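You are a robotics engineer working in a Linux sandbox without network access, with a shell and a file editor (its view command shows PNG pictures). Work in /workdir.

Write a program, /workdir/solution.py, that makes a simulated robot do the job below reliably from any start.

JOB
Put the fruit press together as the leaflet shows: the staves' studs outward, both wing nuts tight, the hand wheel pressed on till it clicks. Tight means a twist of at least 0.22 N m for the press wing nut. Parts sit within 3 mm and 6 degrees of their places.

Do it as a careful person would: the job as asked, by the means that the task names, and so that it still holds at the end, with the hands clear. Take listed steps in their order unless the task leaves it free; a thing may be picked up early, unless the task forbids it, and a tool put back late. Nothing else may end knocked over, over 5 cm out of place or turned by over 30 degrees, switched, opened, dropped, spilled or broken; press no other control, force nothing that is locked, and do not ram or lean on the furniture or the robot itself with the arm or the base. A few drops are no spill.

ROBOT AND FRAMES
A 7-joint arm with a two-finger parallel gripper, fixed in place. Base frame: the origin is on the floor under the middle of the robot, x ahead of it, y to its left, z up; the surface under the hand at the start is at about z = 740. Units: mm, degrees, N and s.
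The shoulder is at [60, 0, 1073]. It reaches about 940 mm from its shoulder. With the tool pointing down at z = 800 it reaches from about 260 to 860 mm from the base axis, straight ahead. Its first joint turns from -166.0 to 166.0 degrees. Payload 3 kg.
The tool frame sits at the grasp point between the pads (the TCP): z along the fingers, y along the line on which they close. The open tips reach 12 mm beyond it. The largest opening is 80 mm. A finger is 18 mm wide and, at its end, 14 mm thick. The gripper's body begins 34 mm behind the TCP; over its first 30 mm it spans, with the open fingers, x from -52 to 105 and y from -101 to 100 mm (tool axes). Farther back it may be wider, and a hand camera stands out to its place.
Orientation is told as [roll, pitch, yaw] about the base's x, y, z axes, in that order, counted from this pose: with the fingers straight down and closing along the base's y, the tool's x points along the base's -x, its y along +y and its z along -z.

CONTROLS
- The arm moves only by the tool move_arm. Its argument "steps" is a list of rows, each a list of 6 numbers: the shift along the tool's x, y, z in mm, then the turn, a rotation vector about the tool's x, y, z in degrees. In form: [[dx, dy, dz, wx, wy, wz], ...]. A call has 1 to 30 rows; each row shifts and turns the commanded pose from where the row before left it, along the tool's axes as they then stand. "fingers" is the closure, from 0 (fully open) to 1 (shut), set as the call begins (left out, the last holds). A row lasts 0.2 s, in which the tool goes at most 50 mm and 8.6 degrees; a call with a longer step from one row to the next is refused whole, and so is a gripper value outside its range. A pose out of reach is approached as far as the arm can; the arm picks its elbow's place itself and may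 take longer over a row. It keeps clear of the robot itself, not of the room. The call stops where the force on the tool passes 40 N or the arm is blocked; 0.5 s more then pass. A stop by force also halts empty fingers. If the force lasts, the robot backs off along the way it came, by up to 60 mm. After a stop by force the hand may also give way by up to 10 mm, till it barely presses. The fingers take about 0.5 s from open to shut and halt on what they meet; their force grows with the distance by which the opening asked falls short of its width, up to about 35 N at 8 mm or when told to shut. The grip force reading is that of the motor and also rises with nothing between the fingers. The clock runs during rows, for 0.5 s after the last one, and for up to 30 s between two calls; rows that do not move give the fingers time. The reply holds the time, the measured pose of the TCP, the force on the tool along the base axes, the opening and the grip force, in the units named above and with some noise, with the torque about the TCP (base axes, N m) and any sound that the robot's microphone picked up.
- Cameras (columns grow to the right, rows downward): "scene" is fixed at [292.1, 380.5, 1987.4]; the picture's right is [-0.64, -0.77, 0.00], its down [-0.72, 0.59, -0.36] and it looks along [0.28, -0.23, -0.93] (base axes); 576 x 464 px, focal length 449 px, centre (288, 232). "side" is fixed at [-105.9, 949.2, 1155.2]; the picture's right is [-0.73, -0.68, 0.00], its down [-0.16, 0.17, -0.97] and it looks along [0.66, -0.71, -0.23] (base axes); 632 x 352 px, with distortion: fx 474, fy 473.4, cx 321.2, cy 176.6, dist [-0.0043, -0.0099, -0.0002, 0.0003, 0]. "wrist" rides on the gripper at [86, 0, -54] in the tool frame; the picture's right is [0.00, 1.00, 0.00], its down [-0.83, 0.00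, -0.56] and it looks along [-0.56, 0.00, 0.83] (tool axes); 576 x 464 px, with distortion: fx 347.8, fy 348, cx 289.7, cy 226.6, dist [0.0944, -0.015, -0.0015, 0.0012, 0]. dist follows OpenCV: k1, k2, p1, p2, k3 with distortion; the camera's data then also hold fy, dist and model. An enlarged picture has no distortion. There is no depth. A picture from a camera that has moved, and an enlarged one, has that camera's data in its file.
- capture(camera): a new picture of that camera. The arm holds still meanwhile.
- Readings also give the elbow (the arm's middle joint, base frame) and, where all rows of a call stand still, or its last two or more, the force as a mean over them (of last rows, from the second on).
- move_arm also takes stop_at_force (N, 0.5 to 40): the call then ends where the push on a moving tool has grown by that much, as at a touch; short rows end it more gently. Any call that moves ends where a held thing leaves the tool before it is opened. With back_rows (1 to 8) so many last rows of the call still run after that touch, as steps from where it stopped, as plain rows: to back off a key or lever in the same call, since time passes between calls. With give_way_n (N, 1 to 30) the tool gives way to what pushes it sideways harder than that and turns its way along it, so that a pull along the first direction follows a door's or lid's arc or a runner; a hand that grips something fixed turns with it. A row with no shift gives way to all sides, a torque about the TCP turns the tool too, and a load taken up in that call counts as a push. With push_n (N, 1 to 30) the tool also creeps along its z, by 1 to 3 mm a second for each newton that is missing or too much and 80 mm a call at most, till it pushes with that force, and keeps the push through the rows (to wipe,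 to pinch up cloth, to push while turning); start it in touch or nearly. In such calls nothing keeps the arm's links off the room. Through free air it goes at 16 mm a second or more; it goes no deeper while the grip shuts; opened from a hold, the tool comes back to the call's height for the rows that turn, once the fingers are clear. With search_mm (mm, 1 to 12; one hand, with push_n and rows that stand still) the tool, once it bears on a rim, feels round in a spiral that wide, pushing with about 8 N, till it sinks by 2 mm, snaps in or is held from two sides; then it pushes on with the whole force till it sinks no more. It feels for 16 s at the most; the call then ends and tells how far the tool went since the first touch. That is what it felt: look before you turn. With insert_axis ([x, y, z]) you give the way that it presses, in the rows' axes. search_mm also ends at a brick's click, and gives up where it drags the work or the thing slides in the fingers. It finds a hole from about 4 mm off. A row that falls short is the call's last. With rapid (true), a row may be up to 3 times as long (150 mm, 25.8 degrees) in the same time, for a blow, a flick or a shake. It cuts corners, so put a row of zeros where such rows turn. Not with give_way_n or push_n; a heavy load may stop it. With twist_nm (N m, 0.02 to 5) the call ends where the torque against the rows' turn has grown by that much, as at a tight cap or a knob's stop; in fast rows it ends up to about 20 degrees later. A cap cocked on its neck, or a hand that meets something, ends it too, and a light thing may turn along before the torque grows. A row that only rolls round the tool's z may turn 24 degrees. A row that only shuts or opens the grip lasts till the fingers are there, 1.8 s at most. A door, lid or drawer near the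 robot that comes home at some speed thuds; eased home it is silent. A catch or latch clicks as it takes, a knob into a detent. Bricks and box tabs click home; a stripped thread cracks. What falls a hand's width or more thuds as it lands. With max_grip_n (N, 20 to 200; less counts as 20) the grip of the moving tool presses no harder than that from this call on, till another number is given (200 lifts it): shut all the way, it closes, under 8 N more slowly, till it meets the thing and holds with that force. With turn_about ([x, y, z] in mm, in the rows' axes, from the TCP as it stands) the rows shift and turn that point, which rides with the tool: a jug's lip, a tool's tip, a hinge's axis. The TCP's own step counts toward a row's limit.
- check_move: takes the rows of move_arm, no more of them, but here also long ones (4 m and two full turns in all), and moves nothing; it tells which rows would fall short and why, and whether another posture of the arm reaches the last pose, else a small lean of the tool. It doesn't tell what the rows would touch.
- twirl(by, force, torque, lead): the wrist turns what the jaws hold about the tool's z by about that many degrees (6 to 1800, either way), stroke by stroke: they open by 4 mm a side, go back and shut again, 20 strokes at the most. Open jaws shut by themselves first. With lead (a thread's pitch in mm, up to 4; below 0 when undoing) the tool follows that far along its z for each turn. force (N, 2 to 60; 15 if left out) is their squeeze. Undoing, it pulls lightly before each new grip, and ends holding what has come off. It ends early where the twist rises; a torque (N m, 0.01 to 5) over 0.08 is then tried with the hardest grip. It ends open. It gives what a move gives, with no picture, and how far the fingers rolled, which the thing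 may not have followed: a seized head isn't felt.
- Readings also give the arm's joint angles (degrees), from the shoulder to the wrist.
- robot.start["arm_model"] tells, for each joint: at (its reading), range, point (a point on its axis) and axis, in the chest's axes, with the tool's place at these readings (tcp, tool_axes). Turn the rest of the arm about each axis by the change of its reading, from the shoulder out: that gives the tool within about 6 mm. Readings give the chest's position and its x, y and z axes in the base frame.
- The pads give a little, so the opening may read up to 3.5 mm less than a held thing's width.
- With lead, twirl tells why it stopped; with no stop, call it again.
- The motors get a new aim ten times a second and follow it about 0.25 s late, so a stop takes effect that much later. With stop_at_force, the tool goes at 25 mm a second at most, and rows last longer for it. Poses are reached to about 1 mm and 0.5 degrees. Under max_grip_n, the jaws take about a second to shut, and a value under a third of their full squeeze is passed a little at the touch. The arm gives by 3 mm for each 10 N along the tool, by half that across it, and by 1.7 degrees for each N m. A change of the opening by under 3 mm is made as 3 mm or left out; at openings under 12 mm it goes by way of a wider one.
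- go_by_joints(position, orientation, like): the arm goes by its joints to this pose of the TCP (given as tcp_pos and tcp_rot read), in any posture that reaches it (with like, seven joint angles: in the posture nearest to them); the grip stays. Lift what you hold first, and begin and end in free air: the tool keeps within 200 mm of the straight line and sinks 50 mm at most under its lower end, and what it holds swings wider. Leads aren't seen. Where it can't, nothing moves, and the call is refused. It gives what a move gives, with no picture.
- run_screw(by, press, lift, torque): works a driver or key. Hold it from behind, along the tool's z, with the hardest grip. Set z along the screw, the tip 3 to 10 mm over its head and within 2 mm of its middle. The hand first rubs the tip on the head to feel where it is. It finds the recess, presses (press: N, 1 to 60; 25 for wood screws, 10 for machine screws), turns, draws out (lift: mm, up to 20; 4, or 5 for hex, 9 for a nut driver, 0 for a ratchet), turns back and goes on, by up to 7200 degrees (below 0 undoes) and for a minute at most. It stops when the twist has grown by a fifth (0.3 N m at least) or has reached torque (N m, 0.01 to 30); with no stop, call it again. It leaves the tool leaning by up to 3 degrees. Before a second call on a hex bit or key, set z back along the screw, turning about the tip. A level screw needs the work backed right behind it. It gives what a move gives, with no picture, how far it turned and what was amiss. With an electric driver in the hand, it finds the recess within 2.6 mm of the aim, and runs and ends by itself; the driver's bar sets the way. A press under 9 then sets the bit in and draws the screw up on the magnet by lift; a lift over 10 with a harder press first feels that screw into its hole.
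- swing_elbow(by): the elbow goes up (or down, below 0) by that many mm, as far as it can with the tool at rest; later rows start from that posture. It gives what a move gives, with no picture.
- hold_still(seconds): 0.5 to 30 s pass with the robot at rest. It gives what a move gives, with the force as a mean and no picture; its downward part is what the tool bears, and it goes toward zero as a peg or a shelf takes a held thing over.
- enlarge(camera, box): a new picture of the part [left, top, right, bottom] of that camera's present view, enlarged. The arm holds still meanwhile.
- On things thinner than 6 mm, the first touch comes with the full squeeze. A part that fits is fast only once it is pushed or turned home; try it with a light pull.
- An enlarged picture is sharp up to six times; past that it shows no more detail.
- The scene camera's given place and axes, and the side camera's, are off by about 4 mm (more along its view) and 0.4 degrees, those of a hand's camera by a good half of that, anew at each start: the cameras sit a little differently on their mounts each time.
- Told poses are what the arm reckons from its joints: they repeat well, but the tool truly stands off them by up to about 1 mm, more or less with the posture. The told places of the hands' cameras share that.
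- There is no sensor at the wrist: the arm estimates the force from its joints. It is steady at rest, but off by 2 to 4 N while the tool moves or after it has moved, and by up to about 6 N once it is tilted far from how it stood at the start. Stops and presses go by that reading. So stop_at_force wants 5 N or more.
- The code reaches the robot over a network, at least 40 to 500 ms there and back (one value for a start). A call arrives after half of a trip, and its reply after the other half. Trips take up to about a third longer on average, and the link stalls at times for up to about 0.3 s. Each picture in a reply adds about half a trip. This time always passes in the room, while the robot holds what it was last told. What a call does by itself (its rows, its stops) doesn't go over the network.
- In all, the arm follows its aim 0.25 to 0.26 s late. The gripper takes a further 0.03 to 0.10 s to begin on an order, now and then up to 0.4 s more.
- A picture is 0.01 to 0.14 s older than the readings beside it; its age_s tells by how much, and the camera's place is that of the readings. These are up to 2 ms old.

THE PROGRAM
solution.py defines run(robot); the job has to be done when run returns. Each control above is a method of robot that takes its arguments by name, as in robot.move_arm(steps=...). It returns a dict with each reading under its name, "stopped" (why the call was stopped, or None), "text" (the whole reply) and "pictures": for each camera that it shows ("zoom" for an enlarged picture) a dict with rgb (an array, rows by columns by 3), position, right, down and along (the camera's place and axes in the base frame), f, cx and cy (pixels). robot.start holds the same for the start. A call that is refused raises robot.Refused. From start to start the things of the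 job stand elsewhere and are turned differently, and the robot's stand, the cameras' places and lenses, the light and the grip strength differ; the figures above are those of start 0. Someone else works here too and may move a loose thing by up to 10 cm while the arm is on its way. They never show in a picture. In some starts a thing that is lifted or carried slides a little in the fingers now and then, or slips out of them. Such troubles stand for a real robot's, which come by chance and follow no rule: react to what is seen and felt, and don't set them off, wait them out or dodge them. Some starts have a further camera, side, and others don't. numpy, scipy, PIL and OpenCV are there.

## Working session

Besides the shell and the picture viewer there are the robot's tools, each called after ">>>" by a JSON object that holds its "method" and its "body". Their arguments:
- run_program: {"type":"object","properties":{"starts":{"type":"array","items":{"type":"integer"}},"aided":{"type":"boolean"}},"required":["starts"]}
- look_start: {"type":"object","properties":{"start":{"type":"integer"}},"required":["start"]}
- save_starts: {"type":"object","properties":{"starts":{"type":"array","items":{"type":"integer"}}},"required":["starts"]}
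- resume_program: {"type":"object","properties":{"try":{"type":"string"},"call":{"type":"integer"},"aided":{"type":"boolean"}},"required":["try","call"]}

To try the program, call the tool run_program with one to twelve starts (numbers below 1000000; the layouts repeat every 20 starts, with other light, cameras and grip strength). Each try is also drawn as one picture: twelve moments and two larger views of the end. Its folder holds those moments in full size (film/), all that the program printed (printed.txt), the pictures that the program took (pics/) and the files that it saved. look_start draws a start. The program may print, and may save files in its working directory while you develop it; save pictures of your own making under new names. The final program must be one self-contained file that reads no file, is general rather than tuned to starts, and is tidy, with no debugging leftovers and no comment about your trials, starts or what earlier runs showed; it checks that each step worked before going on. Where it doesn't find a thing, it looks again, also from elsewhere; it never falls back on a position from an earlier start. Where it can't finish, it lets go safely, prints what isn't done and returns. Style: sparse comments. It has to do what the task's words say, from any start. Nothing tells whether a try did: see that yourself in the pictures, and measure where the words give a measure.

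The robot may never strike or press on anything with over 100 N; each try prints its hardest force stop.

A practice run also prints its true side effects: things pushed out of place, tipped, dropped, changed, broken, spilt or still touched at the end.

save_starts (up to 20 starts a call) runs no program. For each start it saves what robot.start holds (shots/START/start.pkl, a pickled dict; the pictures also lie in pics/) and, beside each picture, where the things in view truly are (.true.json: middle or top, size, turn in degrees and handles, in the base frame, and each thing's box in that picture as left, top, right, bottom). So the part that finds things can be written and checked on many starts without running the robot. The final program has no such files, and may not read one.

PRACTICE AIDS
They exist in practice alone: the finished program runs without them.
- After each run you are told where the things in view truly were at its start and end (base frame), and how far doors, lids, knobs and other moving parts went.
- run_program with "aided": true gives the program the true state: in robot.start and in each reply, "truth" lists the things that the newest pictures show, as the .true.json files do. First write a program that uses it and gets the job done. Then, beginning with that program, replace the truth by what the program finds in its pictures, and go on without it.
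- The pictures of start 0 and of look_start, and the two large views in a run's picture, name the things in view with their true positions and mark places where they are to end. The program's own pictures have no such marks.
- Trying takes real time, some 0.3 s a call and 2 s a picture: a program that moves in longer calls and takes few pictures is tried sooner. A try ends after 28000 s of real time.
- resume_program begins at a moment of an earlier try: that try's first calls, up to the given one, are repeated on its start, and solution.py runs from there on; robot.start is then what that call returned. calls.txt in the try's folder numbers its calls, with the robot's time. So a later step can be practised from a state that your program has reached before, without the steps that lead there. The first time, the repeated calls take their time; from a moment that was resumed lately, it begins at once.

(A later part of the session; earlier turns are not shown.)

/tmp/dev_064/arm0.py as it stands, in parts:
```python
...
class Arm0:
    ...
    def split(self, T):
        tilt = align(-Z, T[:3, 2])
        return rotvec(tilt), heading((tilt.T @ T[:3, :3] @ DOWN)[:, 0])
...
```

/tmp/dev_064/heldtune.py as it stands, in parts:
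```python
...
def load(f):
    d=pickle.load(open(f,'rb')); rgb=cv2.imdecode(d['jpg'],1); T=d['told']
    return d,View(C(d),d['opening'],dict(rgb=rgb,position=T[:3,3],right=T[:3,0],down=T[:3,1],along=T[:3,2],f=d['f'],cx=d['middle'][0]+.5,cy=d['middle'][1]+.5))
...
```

>>> {"method": "run_program", "body": {"starts": [60,61,62,63,64,65,66,67,68,69]}}

```text
start 60: the program ran to its end; ended at 1243 s after 837 calls; force stops 0; side effects: none; picture: runs/065_start60/film.png
truly, at the start (base frame, mm): stave ring middle [495.0, -81.0, 751.0], turned 162.0 degrees; basket stave middle [549.0, 504.0, 750.0], turned 173.0 degrees; basket stave middle [685.0, 609.0, 746.0], turned -154.0 degrees; basket stave middle [585.0, 426.0, 770.0], turned 102.0 degrees; basket stave middle [527.0, 342.0, 749.0], turned -59.0 degrees; basket stave middle [679.0, 274.0, 798.0], turned 30.0 degrees; basket stave middle [824.0, 186.0, 750.0], turned -58.0 degrees; basket stave middle [504.0, 122.0, 746.0], turned 173.0 degrees; basket stave middle [428.0, 316.0, 746.0], turned -25.0 degrees; basket hoop middle [774.0, -138.0, 749.0], turned 165.0 degrees; press yoke middle [812.0, 383.0, 789.0], turned -91.0 degrees; post sleeve middle [715.0, 435.0, 810.0], turned -90.0 degrees; post sleeve middle [715.0, 335.0, 810.0], turned -90.0 degrees; press wing nut middle [572.0, -377.0, 749.0], turned 149.0 degrees; press wing nut middle [537.0, -300.0, 749.0], turned 32.0 degrees; hand wheel middle [805.0, -338.0, 755.0], turned 32.0 degrees
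truly, at the end (base frame, mm): stave ring middle [690.0, 100.0, 791.0], turned -135.0 degrees; basket stave middle [634.0, 123.0, 834.0], turned -113.0 degrees; basket stave middle [745.0, 77.0, 834.0], turned 67.0 degrees; basket stave middle [634.0, 78.0, 834.0], turned -68.0 degrees; basket stave middle [667.0, 156.0, 834.0], turned -157.0 degrees; basket stave middle [745.0, 123.0, 834.0], turned 112.0 degrees; basket stave middle [713.0, 45.0, 834.0], turned 22.0 degrees; basket stave middle [667.0, 45.0, 834.0], turned -22.0 degrees; basket stave middle [712.0, 156.0, 834.0], turned 158.0 degrees; basket hoop middle [690.0, 101.0, 871.0], turned -90.0 degrees; press yoke middle [691.0, 100.0, 939.0], turned -90.0 degrees; post sleeve middle [690.0, 212.0, 855.0], turned -65.0 degrees; post sleeve middle [690.0, -11.0, 855.0], turned -82.0 degrees; press wing nut middle [690.0, 212.0, 945.0], turned 176.0 degrees; press wing nut middle [690.0, -12.0, 945.0], turned 157.0 degrees; hand wheel middle [691.0, 100.0, 986.0], turned 90.0 degrees
The press is put together.

start 61: the program ran to its end; ended at 3141 s after 1480 calls; force stops 0; side effects: none; picture: runs/065_start61/film.png
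truly, at the start (base frame, mm): stave ring middle [625.0, -227.0, 751.0], turned -90.0 degrees; basket stave middle [606.0, 326.0, 798.0], turned -83.0 degrees; basket stave middle [688.0, 166.0, 755.0], turned 138.0 degrees; basket stave middle [744.0, 395.0, 750.0], turned 73.0 degrees; basket stave middle [407.0, 138.0, 746.0], turned 7.0 degrees; basket stave middle [414.0, 319.0, 746.0], turned -135.0 degrees; basket stave middle [566.0, 472.0, 746.0], turned 49.0 degrees; basket stave middle [586.0, 437.0, 759.0], turned 113.0 degrees; basket stave middle [807.0, 70.0, 746.0], turned -2.0 degrees; basket hoop middle [800.0, -248.0, 749.0], turned 2.0 degrees; press yoke middle [825.0, 270.0, 789.0], turned -90.0 degrees; post sleeve middle [715.0, 335.0, 810.0], turned -90.0 degrees; post sleeve middle [715.0, 235.0, 810.0], turned -90.0 degrees; press wing nut middle [393.0, -150.0, 749.0], turned -168.0 degrees; press wing nut middle [483.0, -408.0, 749.0], turned -115.0 degrees; hand wheel middle [685.0, -434.0, 755.0], turned 9.0 degrees
truly, at the end (base frame, mm): stave ring middle [690.0, 0.0, 791.0], turned -90.0 degrees; basket stave middle [746.0, 23.0, 834.0], turned 113.0 degrees; basket stave middle [746.0, -23.0, 834.0], turned 68.0 degrees; basket stave middle [635.0, 22.0, 834.0], turned -112.0 degrees; basket stave middle [668.0, -56.0, 834.0], turned -23.0 degrees; basket stave middle [667.0, 55.0, 834.0], turned -157.0 degrees; basket stave middle [713.0, -56.0, 834.0], turned 23.0 degrees; basket stave middle [713.0, 55.0, 834.0], turned 158.0 degrees; basket stave middle [635.0, -24.0, 834.0], turned -67.0 degrees; basket hoop middle [690.0, 0.0, 871.0], turned 90.0 degrees; press yoke middle [691.0, 0.0, 939.0], turned -90.0 degrees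; post sleeve middle [690.0, 112.0, 855.0], turned -131.0 degrees; post sleeve middle [691.0, -112.0, 855.0], turned -128.0 degrees; press wing nut middle [690.0, -112.0, 945.0], turned -22.0 degrees; press wing nut middle [690.0, 112.0, 945.0], turned -3.0 degrees; hand wheel middle [684.0, -435.0, 755.0], turned 11.0 degrees
Trying again: a part slipped.
Trying again: a part slipped.
Trying again: a part slipped.
Trying again: a part slipped.
Trying again: a part slipped.
Trying again: a part slipped.
Stopped because the hand wheel doesn't get into its place. Not done: hand wheel.

start 62: the program ran to its end; ended at 1477 s after 781 calls; force stops 0; side effects: none; picture: runs/065_start62/film.png
truly, at the start (base frame, mm): stave ring middle [453.0, -140.0, 751.0], turned -15.0 degrees; basket stave middle [564.0, 488.0, 746.0], turned 52.0 degrees; basket stave middle [500.0, 342.0, 746.0], turned 85.0 degrees; basket stave middle [465.0, 223.0, 746.0], turned -92.0 degrees; basket stave middle [546.0, -6.0, 790.0], turned 170.0 degrees; basket stave middle [550.0, 199.0, 754.0], turned -6.0 degrees; basket stave middle [914.0, 124.0, 746.0], turned -154.0 degrees; basket stave middle [699.0, 188.0, 754.0], turned 26.0 degrees; basket stave middle [500.0, 93.0, 746.0], turned -68.0 degrees; basket hoop middle [750.0, -275.0, 749.0], turned -177.0 degrees; press yoke middle [812.0, 270.0, 789.0], turned -87.0 degrees; post sleeve middle [715.0, 335.0, 810.0], turned -90.0 degrees; post sleeve middle [715.0, 235.0, 810.0], turned -90.0 degrees; press wing nut middle [572.0, -360.0, 749.0], turned -138.0 degrees; press wing nut middle [475.0, -326.0, 749.0], turned 115.0 degrees; hand wheel middle [748.0, -465.0, 755.0], turned -1.0 degrees
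truly, at the end (base frame, mm): stave ring middle [690.0, 0.0, 791.0], turned 45.0 degrees; basket stave middle [635.0, 23.0, 834.0], turned -112.0 degrees; basket stave middle [746.0, -22.0, 834.0], turned 68.0 degrees; basket stave middle [714.0, -55.0, 834.0], turned 22.0 degrees; basket stave middle [746.0, 23.0, 834.0], turned 113.0 degrees; basket stave middle [635.0, -23.0, 834.0], turned -67.0 degrees; basket stave middle [713.0, 55.0, 834.0], turned 157.0 degrees; basket stave middle [668.0, -55.0, 834.0], turned -22.0 degrees; basket stave middle [668.0, 56.0, 834.0], turned -157.0 degrees; basket hoop middle [691.0, 0.0, 871.0], turned -90.0 degrees; press yoke middle [690.0, 0.0, 939.0], turned -90.0 degrees; post sleeve middle [690.0, 111.0, 855.0], turned -84.0 degrees; post sleeve middle [690.0, -112.0, 855.0], turned -98.0 degrees; press wing nut middle [690.0, -112.0, 945.0], turned -21.0 degrees; press wing nut middle [690.0, 112.0, 945.0], turned 169.0 degrees; hand wheel middle [690.0, 0.0, 986.0], turned 0.0 degrees
The press is put together.

start 63: the program ran to its end; ended at 1195 s after 776 calls; force stops 0; side effects: none; picture: runs/065_start63/film.png
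truly, at the start (base frame, mm): stave ring middle [518.0, -153.0, 751.0], turned -159.0 degrees; basket stave middle [633.0, 531.0, 748.0], turned 106.0 degrees; basket stave middle [506.0, 236.0, 746.0], turned 51.0 degrees; basket stave middle [497.0, 113.0, 746.0], turned 0.0 degrees; basket stave middle [388.0, 236.0, 746.0], turned 65.0 degrees; basket stave middle [365.0, 434.0, 746.0], turned 19.0 degrees; basket stave middle [732.0, 268.0, 754.0], turned 32.0 degrees; basket stave middle [824.0, 155.0, 746.0], turned 26.0 degrees; basket stave middle [523.0, 479.0, 747.0], turned 5.0 degrees; basket hoop middle [779.0, -180.0, 749.0], turned -24.0 degrees; press yoke middle [825.0, 370.0, 789.0], turned -90.0 degrees; post sleeve middle [715.0, 435.0, 810.0], turned -90.0 degrees; post sleeve middle [715.0, 335.0, 810.0], turned -90.0 degrees; press wing nut middle [643.0, -354.0, 749.0], turned -83.0 degrees; press wing nut middle [510.0, -310.0, 749.0], turned 61.0 degrees; hand wheel middle [796.0, -406.0, 755.0], turned 60.0 degrees
truly, at the end (base frame, mm): stave ring middle [690.0, 100.0, 791.0], turned -90.0 degrees; basket stave middle [635.0, 76.0, 834.0], turned -68.0 degrees; basket stave middle [746.0, 77.0, 834.0], turned 67.0 degrees; basket stave middle [713.0, 45.0, 834.0], turned 23.0 degrees; basket stave middle [667.0, 155.0, 834.0], turned -158.0 degrees; basket stave middle [635.0, 123.0, 834.0], turned -112.0 degrees; basket stave middle [745.0, 123.0, 834.0], turned 113.0 degrees; basket stave middle [713.0, 155.0, 834.0], turned 157.0 degrees; basket stave middle [667.0, 44.0, 834.0], turned -23.0 degrees; basket hoop middle [690.0, 100.0, 871.0], turned -90.0 degrees; press yoke middle [691.0, 101.0, 939.0], turned -90.0 degrees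; post sleeve middle [689.0, 212.0, 855.0], turned -143.0 degrees; post sleeve middle [689.0, -12.0, 855.0], turned -158.0 degrees; press wing nut middle [690.0, -12.0, 945.0], turned 157.0 degrees; press wing nut middle [690.0, 212.0, 945.0], turned 177.0 degrees; hand wheel middle [691.0, 101.0, 986.0], turned 90.0 degrees
The press is put together.

start 64: the program ran to its end; ended at 1750 s after 944 calls; force stops 0; side effects: none; picture: runs/065_start64/film.png
truly, at the start (base frame, mm): stave ring middle [507.0, -191.0, 751.0], turned -62.0 degrees; basket stave middle [722.0, 502.0, 752.0], turned -62.0 degrees; basket stave middle [561.0, 226.0, 750.0], turned 104.0 degrees; basket stave middle [645.0, 538.0, 747.0], turned -45.0 degrees; basket stave middle [806.0, 152.0, 751.0], turned 38.0 degrees; basket stave middle [621.0, 363.0, 798.0], turned 73.0 degrees; basket stave middle [541.0, 154.0, 746.0], turned 139.0 degrees; basket stave middle [487.0, 389.0, 746.0], turned -16.0 degrees; basket stave middle [857.0, 215.0, 746.0], turned 179.0 degrees; basket hoop middle [790.0, -161.0, 749.0], turned 0.0 degrees; press yoke middle [818.0, 424.0, 789.0], turned 89.0 degrees; post sleeve middle [715.0, 435.0, 810.0], turned -90.0 degrees; post sleeve middle [715.0, 335.0, 810.0], turned -90.0 degrees; press wing nut middle [661.0, -239.0, 749.0], turned 53.0 degrees; press wing nut middle [545.0, -42.0, 749.0], turned 51.0 degrees; hand wheel middle [732.0, -395.0, 755.0], turned 75.0 degrees
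truly, at the end (base frame, mm): stave ring middle [690.0, 100.0, 791.0], turned -1.0 degrees; basket stave middle [745.0, 122.0, 834.0], turned 112.0 degrees; basket stave middle [634.0, 79.0, 834.0], turned -68.0 degrees; basket stave middle [666.0, 45.0, 834.0], turned -23.0 degrees; basket stave middle [714.0, 155.0, 834.0], turned 157.0 degrees; basket stave middle [745.0, 77.0, 834.0], turned 67.0 degrees; basket stave middle [635.0, 124.0, 834.0], turned -113.0 degrees; basket stave middle [712.0, 45.0, 834.0], turned 22.0 degrees; basket stave middle [668.0, 156.0, 834.0], turned -158.0 degrees; basket hoop middle [691.0, 101.0, 871.0], turned 90.0 degrees; press yoke middle [690.0, 100.0, 939.0], turned 90.0 degrees; post sleeve middle [690.0, -12.0, 855.0], turned -52.0 degrees; post sleeve middle [690.0, 212.0, 855.0], turned -86.0 degrees; press wing nut middle [690.0, 212.0, 945.0], turned 176.0 degrees; press wing nut middle [690.0, -12.0, 945.0], turned -34.0 degrees; hand wheel middle [690.0, 100.0, 986.0], turned 90.0 degrees
The press is put together.

start 65: the program ran to its end; ended at 1951 s after 1076 calls; force stops 1, the hardest at 40 N; side effects: none; picture: runs/065_start65/film.png
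truly, at the start (base frame, mm): stave ring middle [396.0, -82.0, 751.0], turned 81.0 degrees; basket stave middle [733.0, 363.0, 748.0], turned 10.0 degrees; basket stave middle [425.0, 120.0, 746.0], turned 59.0 degrees; basket stave middle [854.0, 91.0, 746.0], turned 14.0 degrees; basket stave middle [555.0, 194.0, 747.0], turned -7.0 degrees; basket stave middle [507.0, 472.0, 756.0], turned 118.0 degrees; basket stave middle [628.0, 211.0, 761.0], turned 175.0 degrees; basket stave middle [706.0, 523.0, 750.0], turned 163.0 degrees; basket stave middle [542.0, 544.0, 749.0], turned 158.0 degrees; basket hoop middle [778.0, -134.0, 749.0], turned -90.0 degrees; press yoke middle [825.0, 370.0, 789.0], turned -90.0 degrees; post sleeve middle [690.0, 461.0, 810.0], turned -92.0 degrees; post sleeve middle [687.0, 361.0, 810.0], turned -92.0 degrees; press wing nut middle [535.0, -301.0, 749.0], turned -73.0 degrees; press wing nut middle [535.0, 20.0, 749.0], turned 54.0 degrees; hand wheel middle [754.0, -412.0, 755.0], turned 168.0 degrees
truly, at the end (base frame, mm): stave ring middle [690.0, 100.0, 791.0], turned 45.0 degrees; basket stave middle [714.0, 44.0, 834.0], turned 23.0 degrees; basket stave middle [635.0, 77.0, 834.0], turned -67.0 degrees; basket stave middle [746.0, 123.0, 834.0], turned 113.0 degrees; basket stave middle [746.0, 77.0, 834.0], turned 68.0 degrees; basket stave middle [668.0, 156.0, 834.0], turned -158.0 degrees; basket stave middle [668.0, 44.0, 834.0], turned -23.0 degrees; basket stave middle [713.0, 155.0, 834.0], turned 157.0 degrees; basket stave middle [635.0, 123.0, 834.0], turned -112.0 degrees; basket hoop middle [690.0, 100.0, 871.0], turned -90.0 degrees; press yoke middle [691.0, 99.0, 939.0], turned -90.0 degrees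; post sleeve middle [690.0, 212.0, 855.0], turned -52.0 degrees; post sleeve middle [691.0, -12.0, 855.0], turned -113.0 degrees; press wing nut middle [690.0, -12.0, 945.0], turned -22.0 degrees; press wing nut middle [690.0, 212.0, 945.0], turned 14.0 degrees; hand wheel middle [691.0, 99.0, 986.0], turned -90.0 degrees
Trying again: a part slipped.
Trying again: a part slipped.
Trying again: the arm didn't get there.
Trying again: a part slipped.
Trying again: a part slipped.
Trying again: a part slipped.
The press is put together.

start 66: the program ran to its end; ended at 1562 s after 885 calls; force stops 0; side effects: none; picture: runs/065_start66/film.png
truly, at the start (base frame, mm): stave ring middle [439.0, 84.0, 751.0], turned -142.0 degrees; basket stave middle [545.0, 486.0, 752.0], turned -21.0 degrees; basket stave middle [611.0, 302.0, 798.0], turned -65.0 degrees; basket stave middle [821.0, 176.0, 746.0], turned -168.0 degrees; basket stave middle [487.0, 275.0, 746.0], turned -109.0 degrees; basket stave middle [711.0, 479.0, 754.0], turned 135.0 degrees; basket stave middle [887.0, 114.0, 746.0], turned -14.0 degrees; basket stave middle [810.0, 101.0, 751.0], turned -138.0 degrees; basket stave middle [731.0, 283.0, 750.0], turned 129.0 degrees; basket hoop middle [726.0, -136.0, 749.0], turned -83.0 degrees; press yoke middle [825.0, 370.0, 789.0], turned -90.0 degrees; post sleeve middle [715.0, 435.0, 810.0], turned -90.0 degrees; post sleeve middle [715.0, 335.0, 810.0], turned -90.0 degrees; press wing nut middle [442.0, -178.0, 749.0], turned 2.0 degrees; press wing nut middle [573.0, -141.0, 749.0], turned -88.0 degrees; hand wheel middle [722.0, -317.0, 755.0], turned 124.0 degrees
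truly, at the end (base frame, mm): stave ring middle [690.0, 100.0, 791.0], turned -135.0 degrees; basket stave middle [667.0, 44.0, 834.0], turned -23.0 degrees; basket stave middle [745.0, 77.0, 834.0], turned 67.0 degrees; basket stave middle [713.0, 44.0, 834.0], turned 22.0 degrees; basket stave middle [713.0, 155.0, 834.0], turned 157.0 degrees; basket stave middle [667.0, 155.0, 834.0], turned -158.0 degrees; basket stave middle [745.0, 122.0, 834.0], turned 112.0 degrees; basket stave middle [635.0, 77.0, 834.0], turned -68.0 degrees; basket stave middle [635.0, 122.0, 834.0], turned -113.0 degrees; basket hoop middle [690.0, 99.0, 871.0], turned -90.0 degrees; press yoke middle [691.0, 101.0, 939.0], turned -90.0 degrees; post sleeve middle [691.0, 212.0, 855.0], turned 136.0 degrees; post sleeve middle [690.0, -11.0, 855.0], turned -70.0 degrees; press wing nut middle [690.0, 212.0, 945.0], turned -171.0 degrees; press wing nut middle [690.0, -12.0, 945.0], turned -13.0 degrees; hand wheel middle [691.0, 101.0, 986.0], turned 180.0 degrees
The press is put together.

start 67: the program ran to its end; ended at 1157 s after 815 calls; force stops 0; side effects: none; picture: runs/065_start67/film.png
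truly, at the start (base frame, mm): stave ring middle [429.0, 23.0, 751.0], turned 143.0 degrees; basket stave middle [585.0, 545.0, 746.0], turned -94.0 degrees; basket stave middle [472.0, 289.0, 746.0], turned 5.0 degrees; basket stave middle [662.0, 315.0, 776.0], turned -84.0 degrees; basket stave middle [644.0, 250.0, 754.0], turned 99.0 degrees; basket stave middle [509.0, 422.0, 747.0], turned 76.0 degrees; basket stave middle [559.0, 310.0, 798.0], turned -150.0 degrees; basket stave middle [570.0, 236.0, 753.0], turned 26.0 degrees; basket stave middle [869.0, 57.0, 746.0], turned 40.0 degrees; basket hoop middle [742.0, -200.0, 749.0], turned -174.0 degrees; press yoke middle [812.0, 363.0, 789.0], turned -88.0 degrees; post sleeve middle [715.0, 435.0, 810.0], turned -90.0 degrees; post sleeve middle [716.0, 335.0, 810.0], turned -90.0 degrees; press wing nut middle [535.0, -155.0, 749.0], turned 39.0 degrees; press wing nut middle [424.0, -273.0, 749.0], turned -109.0 degrees; hand wheel middle [799.0, -415.0, 755.0], turned 17.0 degrees
truly, at the end (base frame, mm): stave ring middle [690.0, 100.0, 791.0], turned 135.0 degrees; basket stave middle [713.0, 155.0, 834.0], turned 157.0 degrees; basket stave middle [745.0, 77.0, 834.0], turned 67.0 degrees; basket stave middle [635.0, 123.0, 834.0], turned -113.0 degrees; basket stave middle [668.0, 156.0, 834.0], turned -158.0 degrees; basket stave middle [666.0, 45.0, 834.0], turned -23.0 degrees; basket stave middle [745.0, 123.0, 834.0], turned 112.0 degrees; basket stave middle [634.0, 77.0, 834.0], turned -68.0 degrees; basket stave middle [712.0, 44.0, 834.0], turned 22.0 degrees; basket hoop middle [689.0, 100.0, 871.0], turned -90.0 degrees; press yoke middle [690.0, 99.0, 939.0], turned -90.0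 degrees; post sleeve middle [690.0, 212.0, 855.0], turned -108.0 degrees; post sleeve middle [690.0, -11.0, 855.0], turned -81.0 degrees; press wing nut middle [690.0, -12.0, 945.0], turned 157.0 degrees; press wing nut middle [690.0, 212.0, 945.0], turned -174.0 degrees; hand wheel middle [690.0, 99.0, 986.0], turned 0.0 degrees
The press is put together.

start 68: the program ran to its end; ended at 1659 s after 920 calls; force stops 0; side effects: none; picture: runs/065_start68/film.png
truly, at the start (base frame, mm): stave ring middle [557.0, -235.0, 751.0], turned 60.0 degrees; basket stave middle [462.0, 253.0, 749.0], turned -63.0 degrees; basket stave middle [771.0, 209.0, 746.0], turned -175.0 degrees; basket stave middle [528.0, 107.0, 746.0], turned -29.0 degrees; basket stave middle [602.0, 278.0, 775.0], turned -104.0 degrees; basket stave middle [742.0, 373.0, 759.0], turned -25.0 degrees; basket stave middle [726.0, 388.0, 747.0], turned -97.0 degrees; basket stave middle [839.0, 225.0, 746.0], turned 91.0 degrees; basket stave middle [586.0, 356.0, 798.0], turned 78.0 degrees; basket hoop middle [782.0, -244.0, 749.0], turned 97.0 degrees; press yoke middle [956.0, 121.0, 789.0], turned -173.0 degrees; post sleeve middle [667.0, 360.0, 810.0], turned -94.0 degrees; post sleeve middle [660.0, 260.0, 810.0], turned -94.0 degrees; press wing nut middle [825.0, -399.0, 749.0], turned -69.0 degrees; press wing nut middle [752.0, -373.0, 749.0], turned 67.0 degrees; hand wheel middle [571.0, -412.0, 755.0], turned -120.0 degrees
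truly, at the end (base frame, mm): stave ring middle [690.0, 0.0, 791.0], turned 90.0 degrees; basket stave middle [713.0, 55.0, 834.0], turned 157.0 degrees; basket stave middle [667.0, -55.0, 834.0], turned -23.0 degrees; basket stave middle [713.0, -56.0, 834.0], turned 22.0 degrees; basket stave middle [668.0, 56.0, 834.0], turned -158.0 degrees; basket stave middle [635.0, -23.0, 834.0], turned -68.0 degrees; basket stave middle [635.0, 23.0, 834.0], turned -113.0 degrees; basket stave middle [745.0, -24.0, 834.0], turned 68.0 degrees; basket stave middle [746.0, 22.0, 834.0], turned 112.0 degrees; basket hoop middle [690.0, 0.0, 871.0], turned 90.0 degrees; press yoke middle [691.0, 0.0, 939.0], turned -90.0 degrees; post sleeve middle [690.0, -112.0, 855.0], turned -169.0 degrees; post sleeve middle [690.0, 112.0, 855.0], turned -112.0 degrees; press wing nut middle [690.0, -112.0, 945.0], turned 165.0 degrees; press wing nut middle [690.0, 112.0, 945.0], turned 170.0 degrees; hand wheel middle [691.0, 0.0, 986.0], turned -90.0 degrees
The press is put together.

start 69: the program ran to its end; ended at 4791 s after 2270 calls; force stops 0; side effects: none; picture: runs/065_start69/film.png
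truly, at the start (base frame, mm): stave ring middle [506.0, 92.0, 751.0], turned 95.0 degrees; basket stave middle [552.0, 469.0, 755.0], turned -4.0 degrees; basket stave middle [727.0, 309.0, 748.0], turned 96.0 degrees; basket stave middle [449.0, 234.0, 746.0], turned 180.0 degrees; basket stave middle [552.0, 412.0, 765.0], turned -19.0 degrees; basket stave middle [385.0, 466.0, 746.0], turned -28.0 degrees; basket stave middle [534.0, 305.0, 747.0], turned 50.0 degrees; basket stave middle [688.0, 609.0, 746.0], turned -73.0 degrees; basket stave middle [874.0, 222.0, 746.0], turned 102.0 degrees; basket hoop middle [780.0, -122.0, 749.0], turned -1.0 degrees; press yoke middle [825.0, 420.0, 789.0], turned -90.0 degrees; post sleeve middle [715.0, 485.0, 810.0], turned -90.0 degrees; post sleeve middle [715.0, 385.0, 810.0], turned -90.0 degrees; press wing nut middle [627.0, -223.0, 749.0], turned 179.0 degrees; press wing nut middle [644.0, -294.0, 749.0], turned -52.0 degrees; hand wheel middle [590.0, -77.0, 755.0], turned -134.0 degrees
truly, at the end (base frame, mm): stave ring middle [690.0, 150.0, 791.0], turned 135.0 degrees; basket stave middle [635.0, 128.0, 834.0], turned -68.0 degrees; basket stave middle [713.0, 206.0, 834.0], turned 157.0 degrees; basket stave middle [746.0, 127.0, 834.0], turned 67.0 degrees; basket stave middle [635.0, 173.0, 834.0], turned -112.0 degrees; basket stave middle [714.0, 95.0, 834.0], turned 22.0 degrees; basket stave middle [667.0, 95.0, 834.0], turned -23.0 degrees; basket stave middle [667.0, 206.0, 834.0], turned -158.0 degrees; basket stave middle [746.0, 173.0, 834.0], turned 112.0 degrees; basket hoop middle [690.0, 151.0, 871.0], turned 90.0 degrees; press yoke middle [689.0, 151.0, 940.0], turned 90.0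 degrees; post sleeve middle [691.0, 262.0, 855.0], turned -64.0 degrees; post sleeve middle [690.0, 37.0, 855.0], turned -143.0 degrees; press wing nut middle [690.0, 38.0, 945.0], turned 162.0 degrees; press wing nut middle [480.0, -357.0, 753.0], turned -145.0 degrees; hand wheel middle [590.0, -77.0, 755.0], turned -134.0 degrees
Trying again: a part slipped.
Trying again: a part slipped.
Trying again: a wing nut wasn't found.
Trying again: a wing nut wasn't found.
Trying again: a wing nut wasn't found.
Trying again: a wing nut wasn't found.
Trying again: a wing nut wasn't found.
Trying again: a wing nut wasn't found.
Trying again: a wing nut wasn't found.
Stopped because a wing nut wasn't found. Not done: wing nut 2, hand wheel.
```

```bash
cd /workdir; for s in 61 69; do echo == $s; ls runs/065_start$s/pics | wc -l; python3 - <<EOF
import json,glob,os
fs=sorted([f for f in glob.glob('runs/065_start$s/pics/*.json') if 'true' not in f],key=lambda f:int(os.path.basename(f).split('_')[0]))
print(os.path.basename(fs[-1]),list(json.load(open(fs[-1])).keys()))
L=[l.split() for l in open('runs/065_start$s/calls.txt') if l[0].isdigit()]
P=[l for l in L if l[-1] in ('capture','enlarge')]
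print(' '.join('%d:%s@%s%s'%(i+1,l[0],l[1].split('.')[0],l[-1][0]) for i,l in enumerate(P) if 100<=i<165))
EOF
done
```

```text
== 61
816
1548_wrist.json ['position', 'right', 'down', 'along', 'f', 'cx', 'cy', 'fy', 'dist', 'model', 'age_s']
101:509@829e 102:512@834e 103:520@845c 104:522@848c 105:524@850e 106:527@858e 107:534@867c 108:536@869c 109:538@872c 110:540@874e 111:543@880e 112:551@894c 113:553@895c 114:555@899c 115:557@902e 116:559@903e 117:561@905c 118:563@907c 119:565@910e 120:568@915e 121:576@927c 122:698@1069e 123:701@1075e 124:707@1083e 125:713@1089e 126:716@1093e 127:724@1105e 128:730@1111e 129:733@1118e 130:740@1128c 131:742@1130c 132:744@1133e 133:747@1138e 134:756@1151c 135:878@1294e 136:882@1301e 137:885@1304e 138:892@1312c 139:894@1314c 140:896@1317c 141:898@1339e 142:901@1344e 143:903@1347c 144:905@1348c 145:907@1351c 146:909@1374e 147:912@1380e 148:914@1382c 149:916@1384c 150:918@1387c 151:920@1409e 152:923@1414e 153:925@1416c 154:927@1418c 155:929@1421c 156:931@1442e 157:934@1447e 158:936@1450c 159:938@1451c 160:940@1454c 161:942@1478e 162:945@1483e 163:947@1485c 164:949@1488c 165:951@1490c
== 69
1662
2349_wrist.json ['position', 'right', 'down', 'along', 'f', 'cx', 'cy', 'fy', 'dist', 'model', 'age_s']
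101:555@994e 102:560@1000e 103:563@1005e 104:566@1012e 105:574@1024c 106:581@1034e 107:582@1035e 108:584@1038e 109:587@1043e 110:594@1054c 111:601@1073e 112:604@1078e 113:607@1081e 114:614@1090c 115:623@1112e 116:625@1114c 117:628@1119c 118:636@1132c 119:642@1140c 120:645@1144e 121:648@1148e 122:655@1160e 123:661@1169e 124:663@1171c 125:665@1174c 126:667@1176e 127:670@1180e 128:677@1191c 129:679@1192c 130:681@1195c 131:683@1211e 132:686@1215e 133:689@1221e 134:691@1224e 135:694@1229e 136:702@1241e 137:708@1248e 138:711@1251e 139:720@1265c 140:843@1417e 141:846@1421e 142:849@1424e 143:852@1430e 144:854@1434c 145:856@1436c 146:858@1438c 147:861@1455c 148:863@1457c 149:865@1459c 150:867@1461c 151:869@1466c 152:871@1469c 153:873@1471c 154:875@1473c 155:877@1479c 156:879@1484c 157:881@1487c 158:883@1503c 159:885@1505c 160:887@1507c 161:890@1525c 162:892@1528c 163:894@1530c 164:896@1533c 165:898@1539c
```

View /workdir/runs/065_start61/film.png

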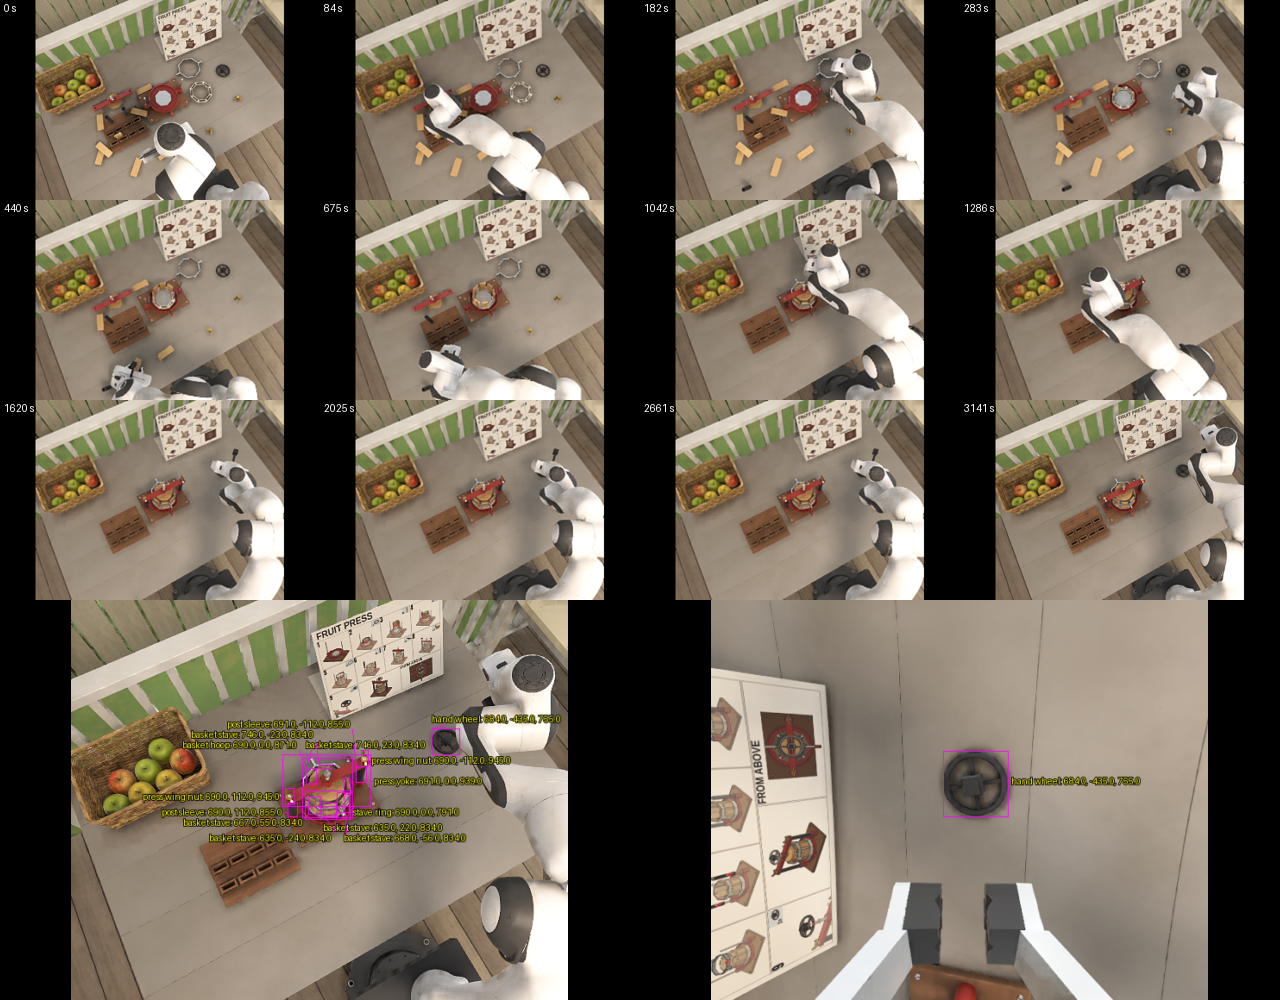

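```bash
cd /workdir; cat dev/pp2.py; python3 dev/pp2.py 0.62 065_start61:136,137,138,141,142,146 065_start69:142,143,144,145,147,151; cat dev/p4_view.py
```

```text
import sys; sys.path.insert(0,'/workdir/dev')
from lib import *
ims=[]
for a in sys.argv[2:]:
    run,ids=a.split(':'); P=run_pics(run)
    for i in ids.split(','):
        im=cv2.resize(P[int(i)-1]['rgb'],None,fx=float(sys.argv[1]),fy=float(sys.argv[1]),interpolation=cv2.INTER_AREA); im=cv2.resize(im,(int(576*float(sys.argv[1])),int(464*float(sys.argv[1]))))
        cv2.putText(im,run[-7:]+' '+i,(3,14),0,0.5,(255,255,0),1); ims.append(im)
n=int(1300//ims[0].shape[1])
while len(ims)%n: ims.append(ims[0]*0)
cv2.imwrite('/tmp/a.png',np.vstack([np.hstack(ims[i:i+n]) for i in range(0,len(ims),n)])[...,::-1])
# ---------------------------------------------------------------- pictures

# Bounds on brightness, red over green and green over blue, as logarithms against the table's colour.
TINTS = {
    "wood": ((-0.9, 0.06, 0.16), (1, 0.235, 0.48)),
    "brown": ((-1.6, 0.2, 0.06), (0.15, 0.42, 0.36)),
    "brass": ((-1.5, -0.05, 0.5), (1, 0.4, 3)),
    "red": ((-2, 0.42, -0.3), (1, 3, 0.3)),
    "black": ((-4, -0.15, -0.25), (-0.2, 0.1, 0.01)),
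    "paper": ((0.25, -0.1, -0.12), (2, 0.08, 0.12)),
    "wicker": ((-2, 0.08, 0.26), (0.05, 0.4, 1.2)),
}


def shades(rgb):
    rgb = np.float32(rgb)
    burnt = np.clip((rgb - 240) / 12, 0, 1) * np.float32((30, 10, 0))
    r, g, b = np.moveaxis(np.log(rgb + burnt + 4), -1, 0)
    return np.stack([(r + g + b) / 3, r - g, g - b], axis=-1)


def table_shade(pictures):
    """The commonest colour."""
    found = np.vstack([shades(p[::6, ::6]).reshape(-1, 3) for p in pictures])
    middle = np.median(found, axis=0)
    for reach in (0.1, 0.05, 0.03, 0.03):
        miss = norm(found[:, 1:] - middle[1:])
        middle = np.median(found[miss <= max(reach, np.percentile(miss, 5))], axis=0)
    return middle


class Camera:
    """What the pictures of a camera share: the error of its told place, and the table's shade."""

    def __init__(self, start, name="wrist"):
        picture = start["pictures"][name]
        self.mount = inv(tool_pose(start)) @ told_pose(picture)
        self.error = np.eye(4)
        self.table = table_shade([picture["rgb"]])
        self.plain = View(self, start["opening"], picture)

    def tinted(self, rgb, tint):
        low, high = np.float32(TINTS[tint]) + self.table
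        found, pale = shades(rgb), np.clip((np.float32(rgb[..., :1]) - 205) / 30, 0, 1) * np.float32((0, 0.1, 0.07))
        return np.clip(np.minimum(found - low + pale, high - found) / np.float32((0.25, 0.05, 0.06)) + 0.5, 0, 1).prod(-1)


def told_pose(picture):
    axes = np.column_stack([picture[k] for k in ("right", "down", "along")])
    return pose(picture["position"], Rotation.from_matrix(axes).as_matrix())


class View:
    """An undistorted picture."""

    def __init__(self, camera, opening, picture):
        self.camera, self.told = camera, told_pose(picture)
        self.tool = self.told @ inv(camera.mount)
        self.fingers = [Solid(apply(self.tool, f * (1.1, 1, 1) + (0, 0, 0.5))) for f in hand(opening)[:2]]
        self.f, self.middle = picture["f"], np.array([picture["cx"], picture["cy"]]) - 0.5
        self.rgb = np.ascontiguousarray(picture["rgb"], np.uint8)
        self.size = np.array(self.rgb.shape[1::-1])
        if picture.get("dist") is not None:
            lens = np.array([[self.f, 0, self.middle[0]], [0, picture["fy"], self.middle[1]], [0, 0, 1]])
            self.f *= max(1.0, 1 + picture["dist"][0] * 0.85 * (norm(self.size) / 2 / self.f) ** 2)
            ideal = np.array([[self.f, 0, self.middle[0]], [0, self.f, self.middle[1]], [0, 0, 1]])
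            maps = cv2.initUndistortRectifyMap(lens, np.array(picture["dist"], float), None, ideal, self.rgb.shape[1::-1], cv2.CV_32FC1)
            self.rgb = cv2.remap(self.rgb, *maps, cv2.INTER_CUBIC, borderMode=cv2.BORDER_REPLICATE)

    @property
    def pose(self):
        return self.told @ self.camera.error

    @property
    def eye(self):
        return self.pose[:3, 3]

    def project(self, points):
        c = apply(inv(self.pose), points)
        return self.f * c[..., :2] / np.maximum(c[..., 2:], 1) + self.middle, c[..., 2]

    def shows(self, points, border=3):
        uv, depth = self.project(points)
        ok = ((uv > border) & (uv < self.size - 1 - border)).all(-1) & (depth > 20)
        for finger in self.fingers:
            ok[ok] = ~finger.hides(points[ok], self.eye)
        return ok

    def outline(self, shape, T, others=()):
        """The indices and pixels of a shape's edge points that show."""
        index = np.flatnonzero(self.shows(apply(T, shape.points)))
        index = np.intersect1d(index, shape.seen(T, self.eye)) if len(index) else index
        points = apply(T, shape.points[index])
        keep = norm(np.cross(unit(points - self.eye), shape.tangents[index] @ T[:3, :3].T)) > 0.25
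        for other, place in others:
            keep[keep] = ~other.hides(place, points[keep], self.eye)
        return index[keep], self.project(points[keep])[0]

    def edges(self, uv, normal, reach, tint, coloured):
        """Offsets in pixels and clearness of the four best edges across each point."""
        scale = float(np.clip(2.0 ** np.round(np.log2(reach / 8)), 1, 8))
        s = np.arange(-reach - 3 * scale, reach + 3.1 * scale, 0.5 * scale)
        beside = np.array([-1.5, 0, 1.5])[:, None, None] * scale * (normal[:, ::-1] * (1, -1))[:, None, None]
        at = (uv[:, None, None] + beside + s[:, None] * normal[:, None, None]).reshape(-1, len(s), 2)
        low = np.clip(at.min((0, 1)) - 3 * scale, 0, self.size - 2).astype(int)
        high = np.maximum(at.max((0, 1)) + 3 * scale, low + 2).astype(int)
        soft = cv2.GaussianBlur(np.sqrt(np.float32(self.rgb[low[1]:high[1], low[0]:high[0]]) + 12) * 20, (0, 0), 0.7 * scale)
        strip = cv2.remap(soft, np.float32(at - low), None, cv2.INTER_LINEAR, borderMode=cv2.BORDER_REPLICATE).reshape(len(uv), 3, len(s), 3)
        mean = strip.mean(1)
        across = norm(mean[:, 5:-3] - mean[:, 3:-5])
        along = norm(strip[:, 2, 5:-5] - strip[:, 0, 5:-5]) / 3
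        before, here, after = across[:, :-2], across[:, 1:-1], across[:, 2:]
        strength = np.where((here > before) & (here >= after), np.maximum(here - 1.5 * along, 0), 0)
        offset = s[5:-5] + 0.25 * scale * (before - after) / np.minimum(before - 2 * here + after, -1e-6)
        own = np.ones_like(strength)
        if coloured.any():
            inner = self.camera.tinted((mean[coloured, :-8] / 20) ** 2 - 12, tint)
            own[coloured] = 0.15 + 0.85 * np.maximum(inner[:, :-2], inner[:, 2:])
        best = np.argsort(-strength * own, axis=1)[:, :4]
        offset, strength, own = (np.take_along_axis(a, best, 1) for a in (offset, strength, own))
        lead = np.sqrt(strength * own / ((strength * own).max(1, keepdims=True) + 1e-6))
        return offset, np.clip((strength - 1.5) / 4, 0, 1) * lead * own

    def evidence(self, shape, T, others, reach):
        """Edge points with their outward directions, the edges found beside them (mm), their clearness and mm per pixel."""
        index, uv = self.outline(shape, T, others)
        if len(index) < 4:
            return None
        points, R = apply(T, shape.points[index]), T[:3, :3]
        out = unit(np.cross(points - self.eye, shape.tangents[index] @ R.T))
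        out[((shape.n1[index] + shape.n2[index]) @ R.T * out).sum(1) < 0] *= -1
        run = unit(self.project(points + 0.1 * shape.tangents[index] @ R.T)[0] - uv)[:, ::-1] * (1, -1)
        rate = ((self.project(points + 0.1 * out)[0] - uv) * run).sum(1) * 10
        pixel = 1 / np.abs(rate)
        offset, clear = self.edges(uv, run * np.sign(rate)[:, None], max(3, 1.5 * reach / pixel.mean()), shape.tint, shape.coloured[index])
        return points, out, offset * pixel[:, None], clear, pixel

    def mask(self, bodies, margin):
        """0 where convex bodies, given by their corners, show, else 1."""
        clear = np.ones(self.rgb.shape[:2], np.float32)
        for corners in bodies:
            uv, depth = self.project(corners)
            if depth.min() > 20:
                cv2.fillConvexPoly(clear, cv2.convexHull(np.int32(uv.round())), 0)
        return cv2.erode(clear, np.ones((2 * margin + 1,) * 2))

    def features(self, tint, blur, known):
        """Per pixel: the edge's doubled heading as a vector, the tint, and whether the fingers leave it free."""
        soft = cv2.GaussianBlur(np.sqrt(np.float32(self.rgb) + 12) * 20, (0, 0), 0.8)
        gx, gy = np.gradient(soft, axis=(1, 0))
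        edge = ((gx - 1j * gy) ** 2).sum(-1)
        edge *= np.exp(2j * np.radians(heading(self.pose[:3, 0]))) / (np.abs(edge) + 25)
        colour = self.camera.tinted(self.rgb, tint) if tint else edge.real * 0
        layers = np.dstack([np.dstack([edge.real, edge.imag, colour]) * self.mask(known, 1)[..., None], np.ones_like(colour)])
        return cv2.GaussianBlur(np.float32(layers * self.mask([f.corners for f in self.fingers], 7)[..., None]), (0, 0), blur)


def twist(x):
    return pose(x[:3], rot(x[3:]))


def levers(frame, points, directions):
    """How far a small shift and turn (degrees) in a frame moves points along directions."""
    return np.hstack([directions @ frame[:3, :3], np.radians(np.cross(points - frame[:3, 3], directions)) @ frame[:3, :3]])


def fit(shape, T, views, doubt, reaches, others=(), frame=None, calibrate=False):
    """Moves a shape onto the edges in the views and tells how well it then matches, from 0 to 1.

    doubt gives the pose's uncertainty along and about the axes of frame; reaches the search widths in mm."""
    frame = pose(apply(T, shape.centre)) if frame is None else frame
    slack = [0.4 if len(views) > 1 else 1e-3] * 3 * len(views)
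    prior = 1 / np.array([*doubt, *((2.5,) * 3 + (0.3,) * 3 if calibrate else (1e-3,) * 6), *slack]) ** 2
    total = np.zeros(len(prior))
    for reach in reaches:
        terms = []
        for k, view in enumerate(views):
            place = moved(T, total[12 + 3 * k:15 + 3 * k])
            found = view.evidence(shape, place, others, reach)
            if found:
                points, out, *rest = found
                J = np.zeros((len(points), len(prior)))
                J[:, :6], J[:, 6:12], J[:, 12 + 3 * k:15 + 3 * k] = levers(frame, points, out), -levers(view.pose, points, out), out
                terms.append((J, *rest))
        if not terms:
            return T, 0.0
        J, offset, clear, pixel = (np.concatenate(t) for t in zip(*terms))
        x = np.zeros(len(prior))
        for share in (1, 0.7, 0.5, 0.4, 0.3):
            spread = np.maximum(reach * share, 0.6 * pixel)
            miss = offset - (J @ x)[:, None]
            weight = clear / (1 + (miss / spread[:, None]) ** 2) ** 2
            best = np.arange(len(J)), weight.argmax(1)
            w = 0.15 * weight[best] / np.maximum(spread, 0.3) ** 2
            x += np.linalg.solve(J.T @ (J * w[:, None]) + np.diag(prior), J.T @ (w * miss[best]) - prior * (total + x))
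        total += x
        T = frame @ twist(x[:6]) @ inv(frame) @ T
        if calibrate:
            views[0].camera.error = views[0].camera.error @ twist(x[6:12])
    miss = (offset - (J @ x)[:, None]) / np.maximum(1.5 * pixel, 0.7)[:, None]
    return T, float((clear / (1 + miss ** 2) ** 2).max(1).sum() / (len(J) + 10))


def template(shape, rest, eye):
    """Level edge points of a shape at rest: place, outward direction, and whether its tint ends there."""
    index = shape.seen(rest, eye)
    points, run = apply(rest, shape.points[index]), shape.tangents[index] @ rest[:3, :3].T
    level = np.abs(run[:, 2]) < 0.9
    points, out = points[level], unit(np.cross(run[level], Z))
    step = max(3.0, shape.radius / 25)
    beyond = points + 400 * unit(points - eye)
    ahead, behind = (shape.hides(rest, beyond + s * step * out, eye, shape.tinted) for s in (1, -1))
    side = (behind * 1.0 - ahead) * bool(shape.tint)
    some = np.unique(np.linspace(0, len(points) - 1, 150).astype(int))
    return points[some], out[some], side[some], step


def search(shape, rest, views, middle, reach, count, headings=(0, 360), known=(), eye=(-30, -20, 3000)):
    """The likeliest poses of a shape that rests within reach of a point on the table, with their scores."""
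    points, out, side, step = template(shape, rest, np.array(eye, float))
    pad = int(norm(points[:, :2]).max() / step) + 3
    n = np.ceil(np.asarray(reach) / step).astype(int) * np.ones(2, int)
    xs, ys = (middle[k] + step * np.arange(-n[k] - pad, n[k] + pad + 1) for k in (0, 1))
    levels = np.round(points[:, 2] / (3 * step)) * 3 * step
    grid = np.stack([*np.meshgrid(xs, ys, indexing="ij"), np.zeros((len(xs), len(ys)))], axis=-1)
    sums = {z: np.zeros((len(xs), len(ys), 4), np.float32) for z in set(levels)}
    for view in views:
        features = view.features(shape.tint, 0.6 * step * view.f / (view.eye[2] - middle[2]), known)
        for z in sums:
            uv, depth = view.project(grid + Z * (middle[2] + z))
            sums[z] += cv2.remap(features, np.float32(np.where(depth[..., None] > 50, uv, -9)), None, cv2.INTER_LINEAR)
    maps = {z: np.ascontiguousarray(np.moveaxis(s[..., :3] / np.maximum(s[..., 3:], min(1.5, 0.7 * len(views))), -1, 0)) for z, s in sums.items()}

    def cut(layer, at):
        i, j = np.round(at[:2] / step).astype(int) + pad
        return layer[i:i + 2 * n[0] + 1, j:j + 2 * n[1] + 1]

    yaws = np.linspace(*headings, int(np.ceil(np.ptp(headings) * (pad - 2) / 150)), endpoint=False)
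    best, turned = np.full(2 * n + 1, -9, np.float32), np.zeros(2 * n + 1)
    for yaw in yaws:
        R, score = rot(Z * yaw), np.zeros(2 * n + 1, np.float32)
        for p, o, s, z in zip(points @ R.T, out @ R.T, side, levels):
            c, d = float(o[0] ** 2 - o[1] ** 2) / len(points), float(2 * o[0] * o[1]) / len(points)
            score += c * cut(maps[z][0], p) + d * cut(maps[z][1], p)
            if s:
                score += (cut(maps[z][2], p - step * o) - cut(maps[z][2], p + step * o)) * float(s / np.abs(side).sum())
        turned[score > best] = yaw
        best = np.maximum(best, score)
    peaks = np.argwhere(best == ndimage.maximum_filter(best, 7))
    peaks = peaks[np.argsort(-best[tuple(peaks.T)])[:count]]
    return [(float(best[i, j]), flat(xs[i + pad], ys[j + pad], middle[2], turned[i, j]) @ rest) for i, j in peaks]
```

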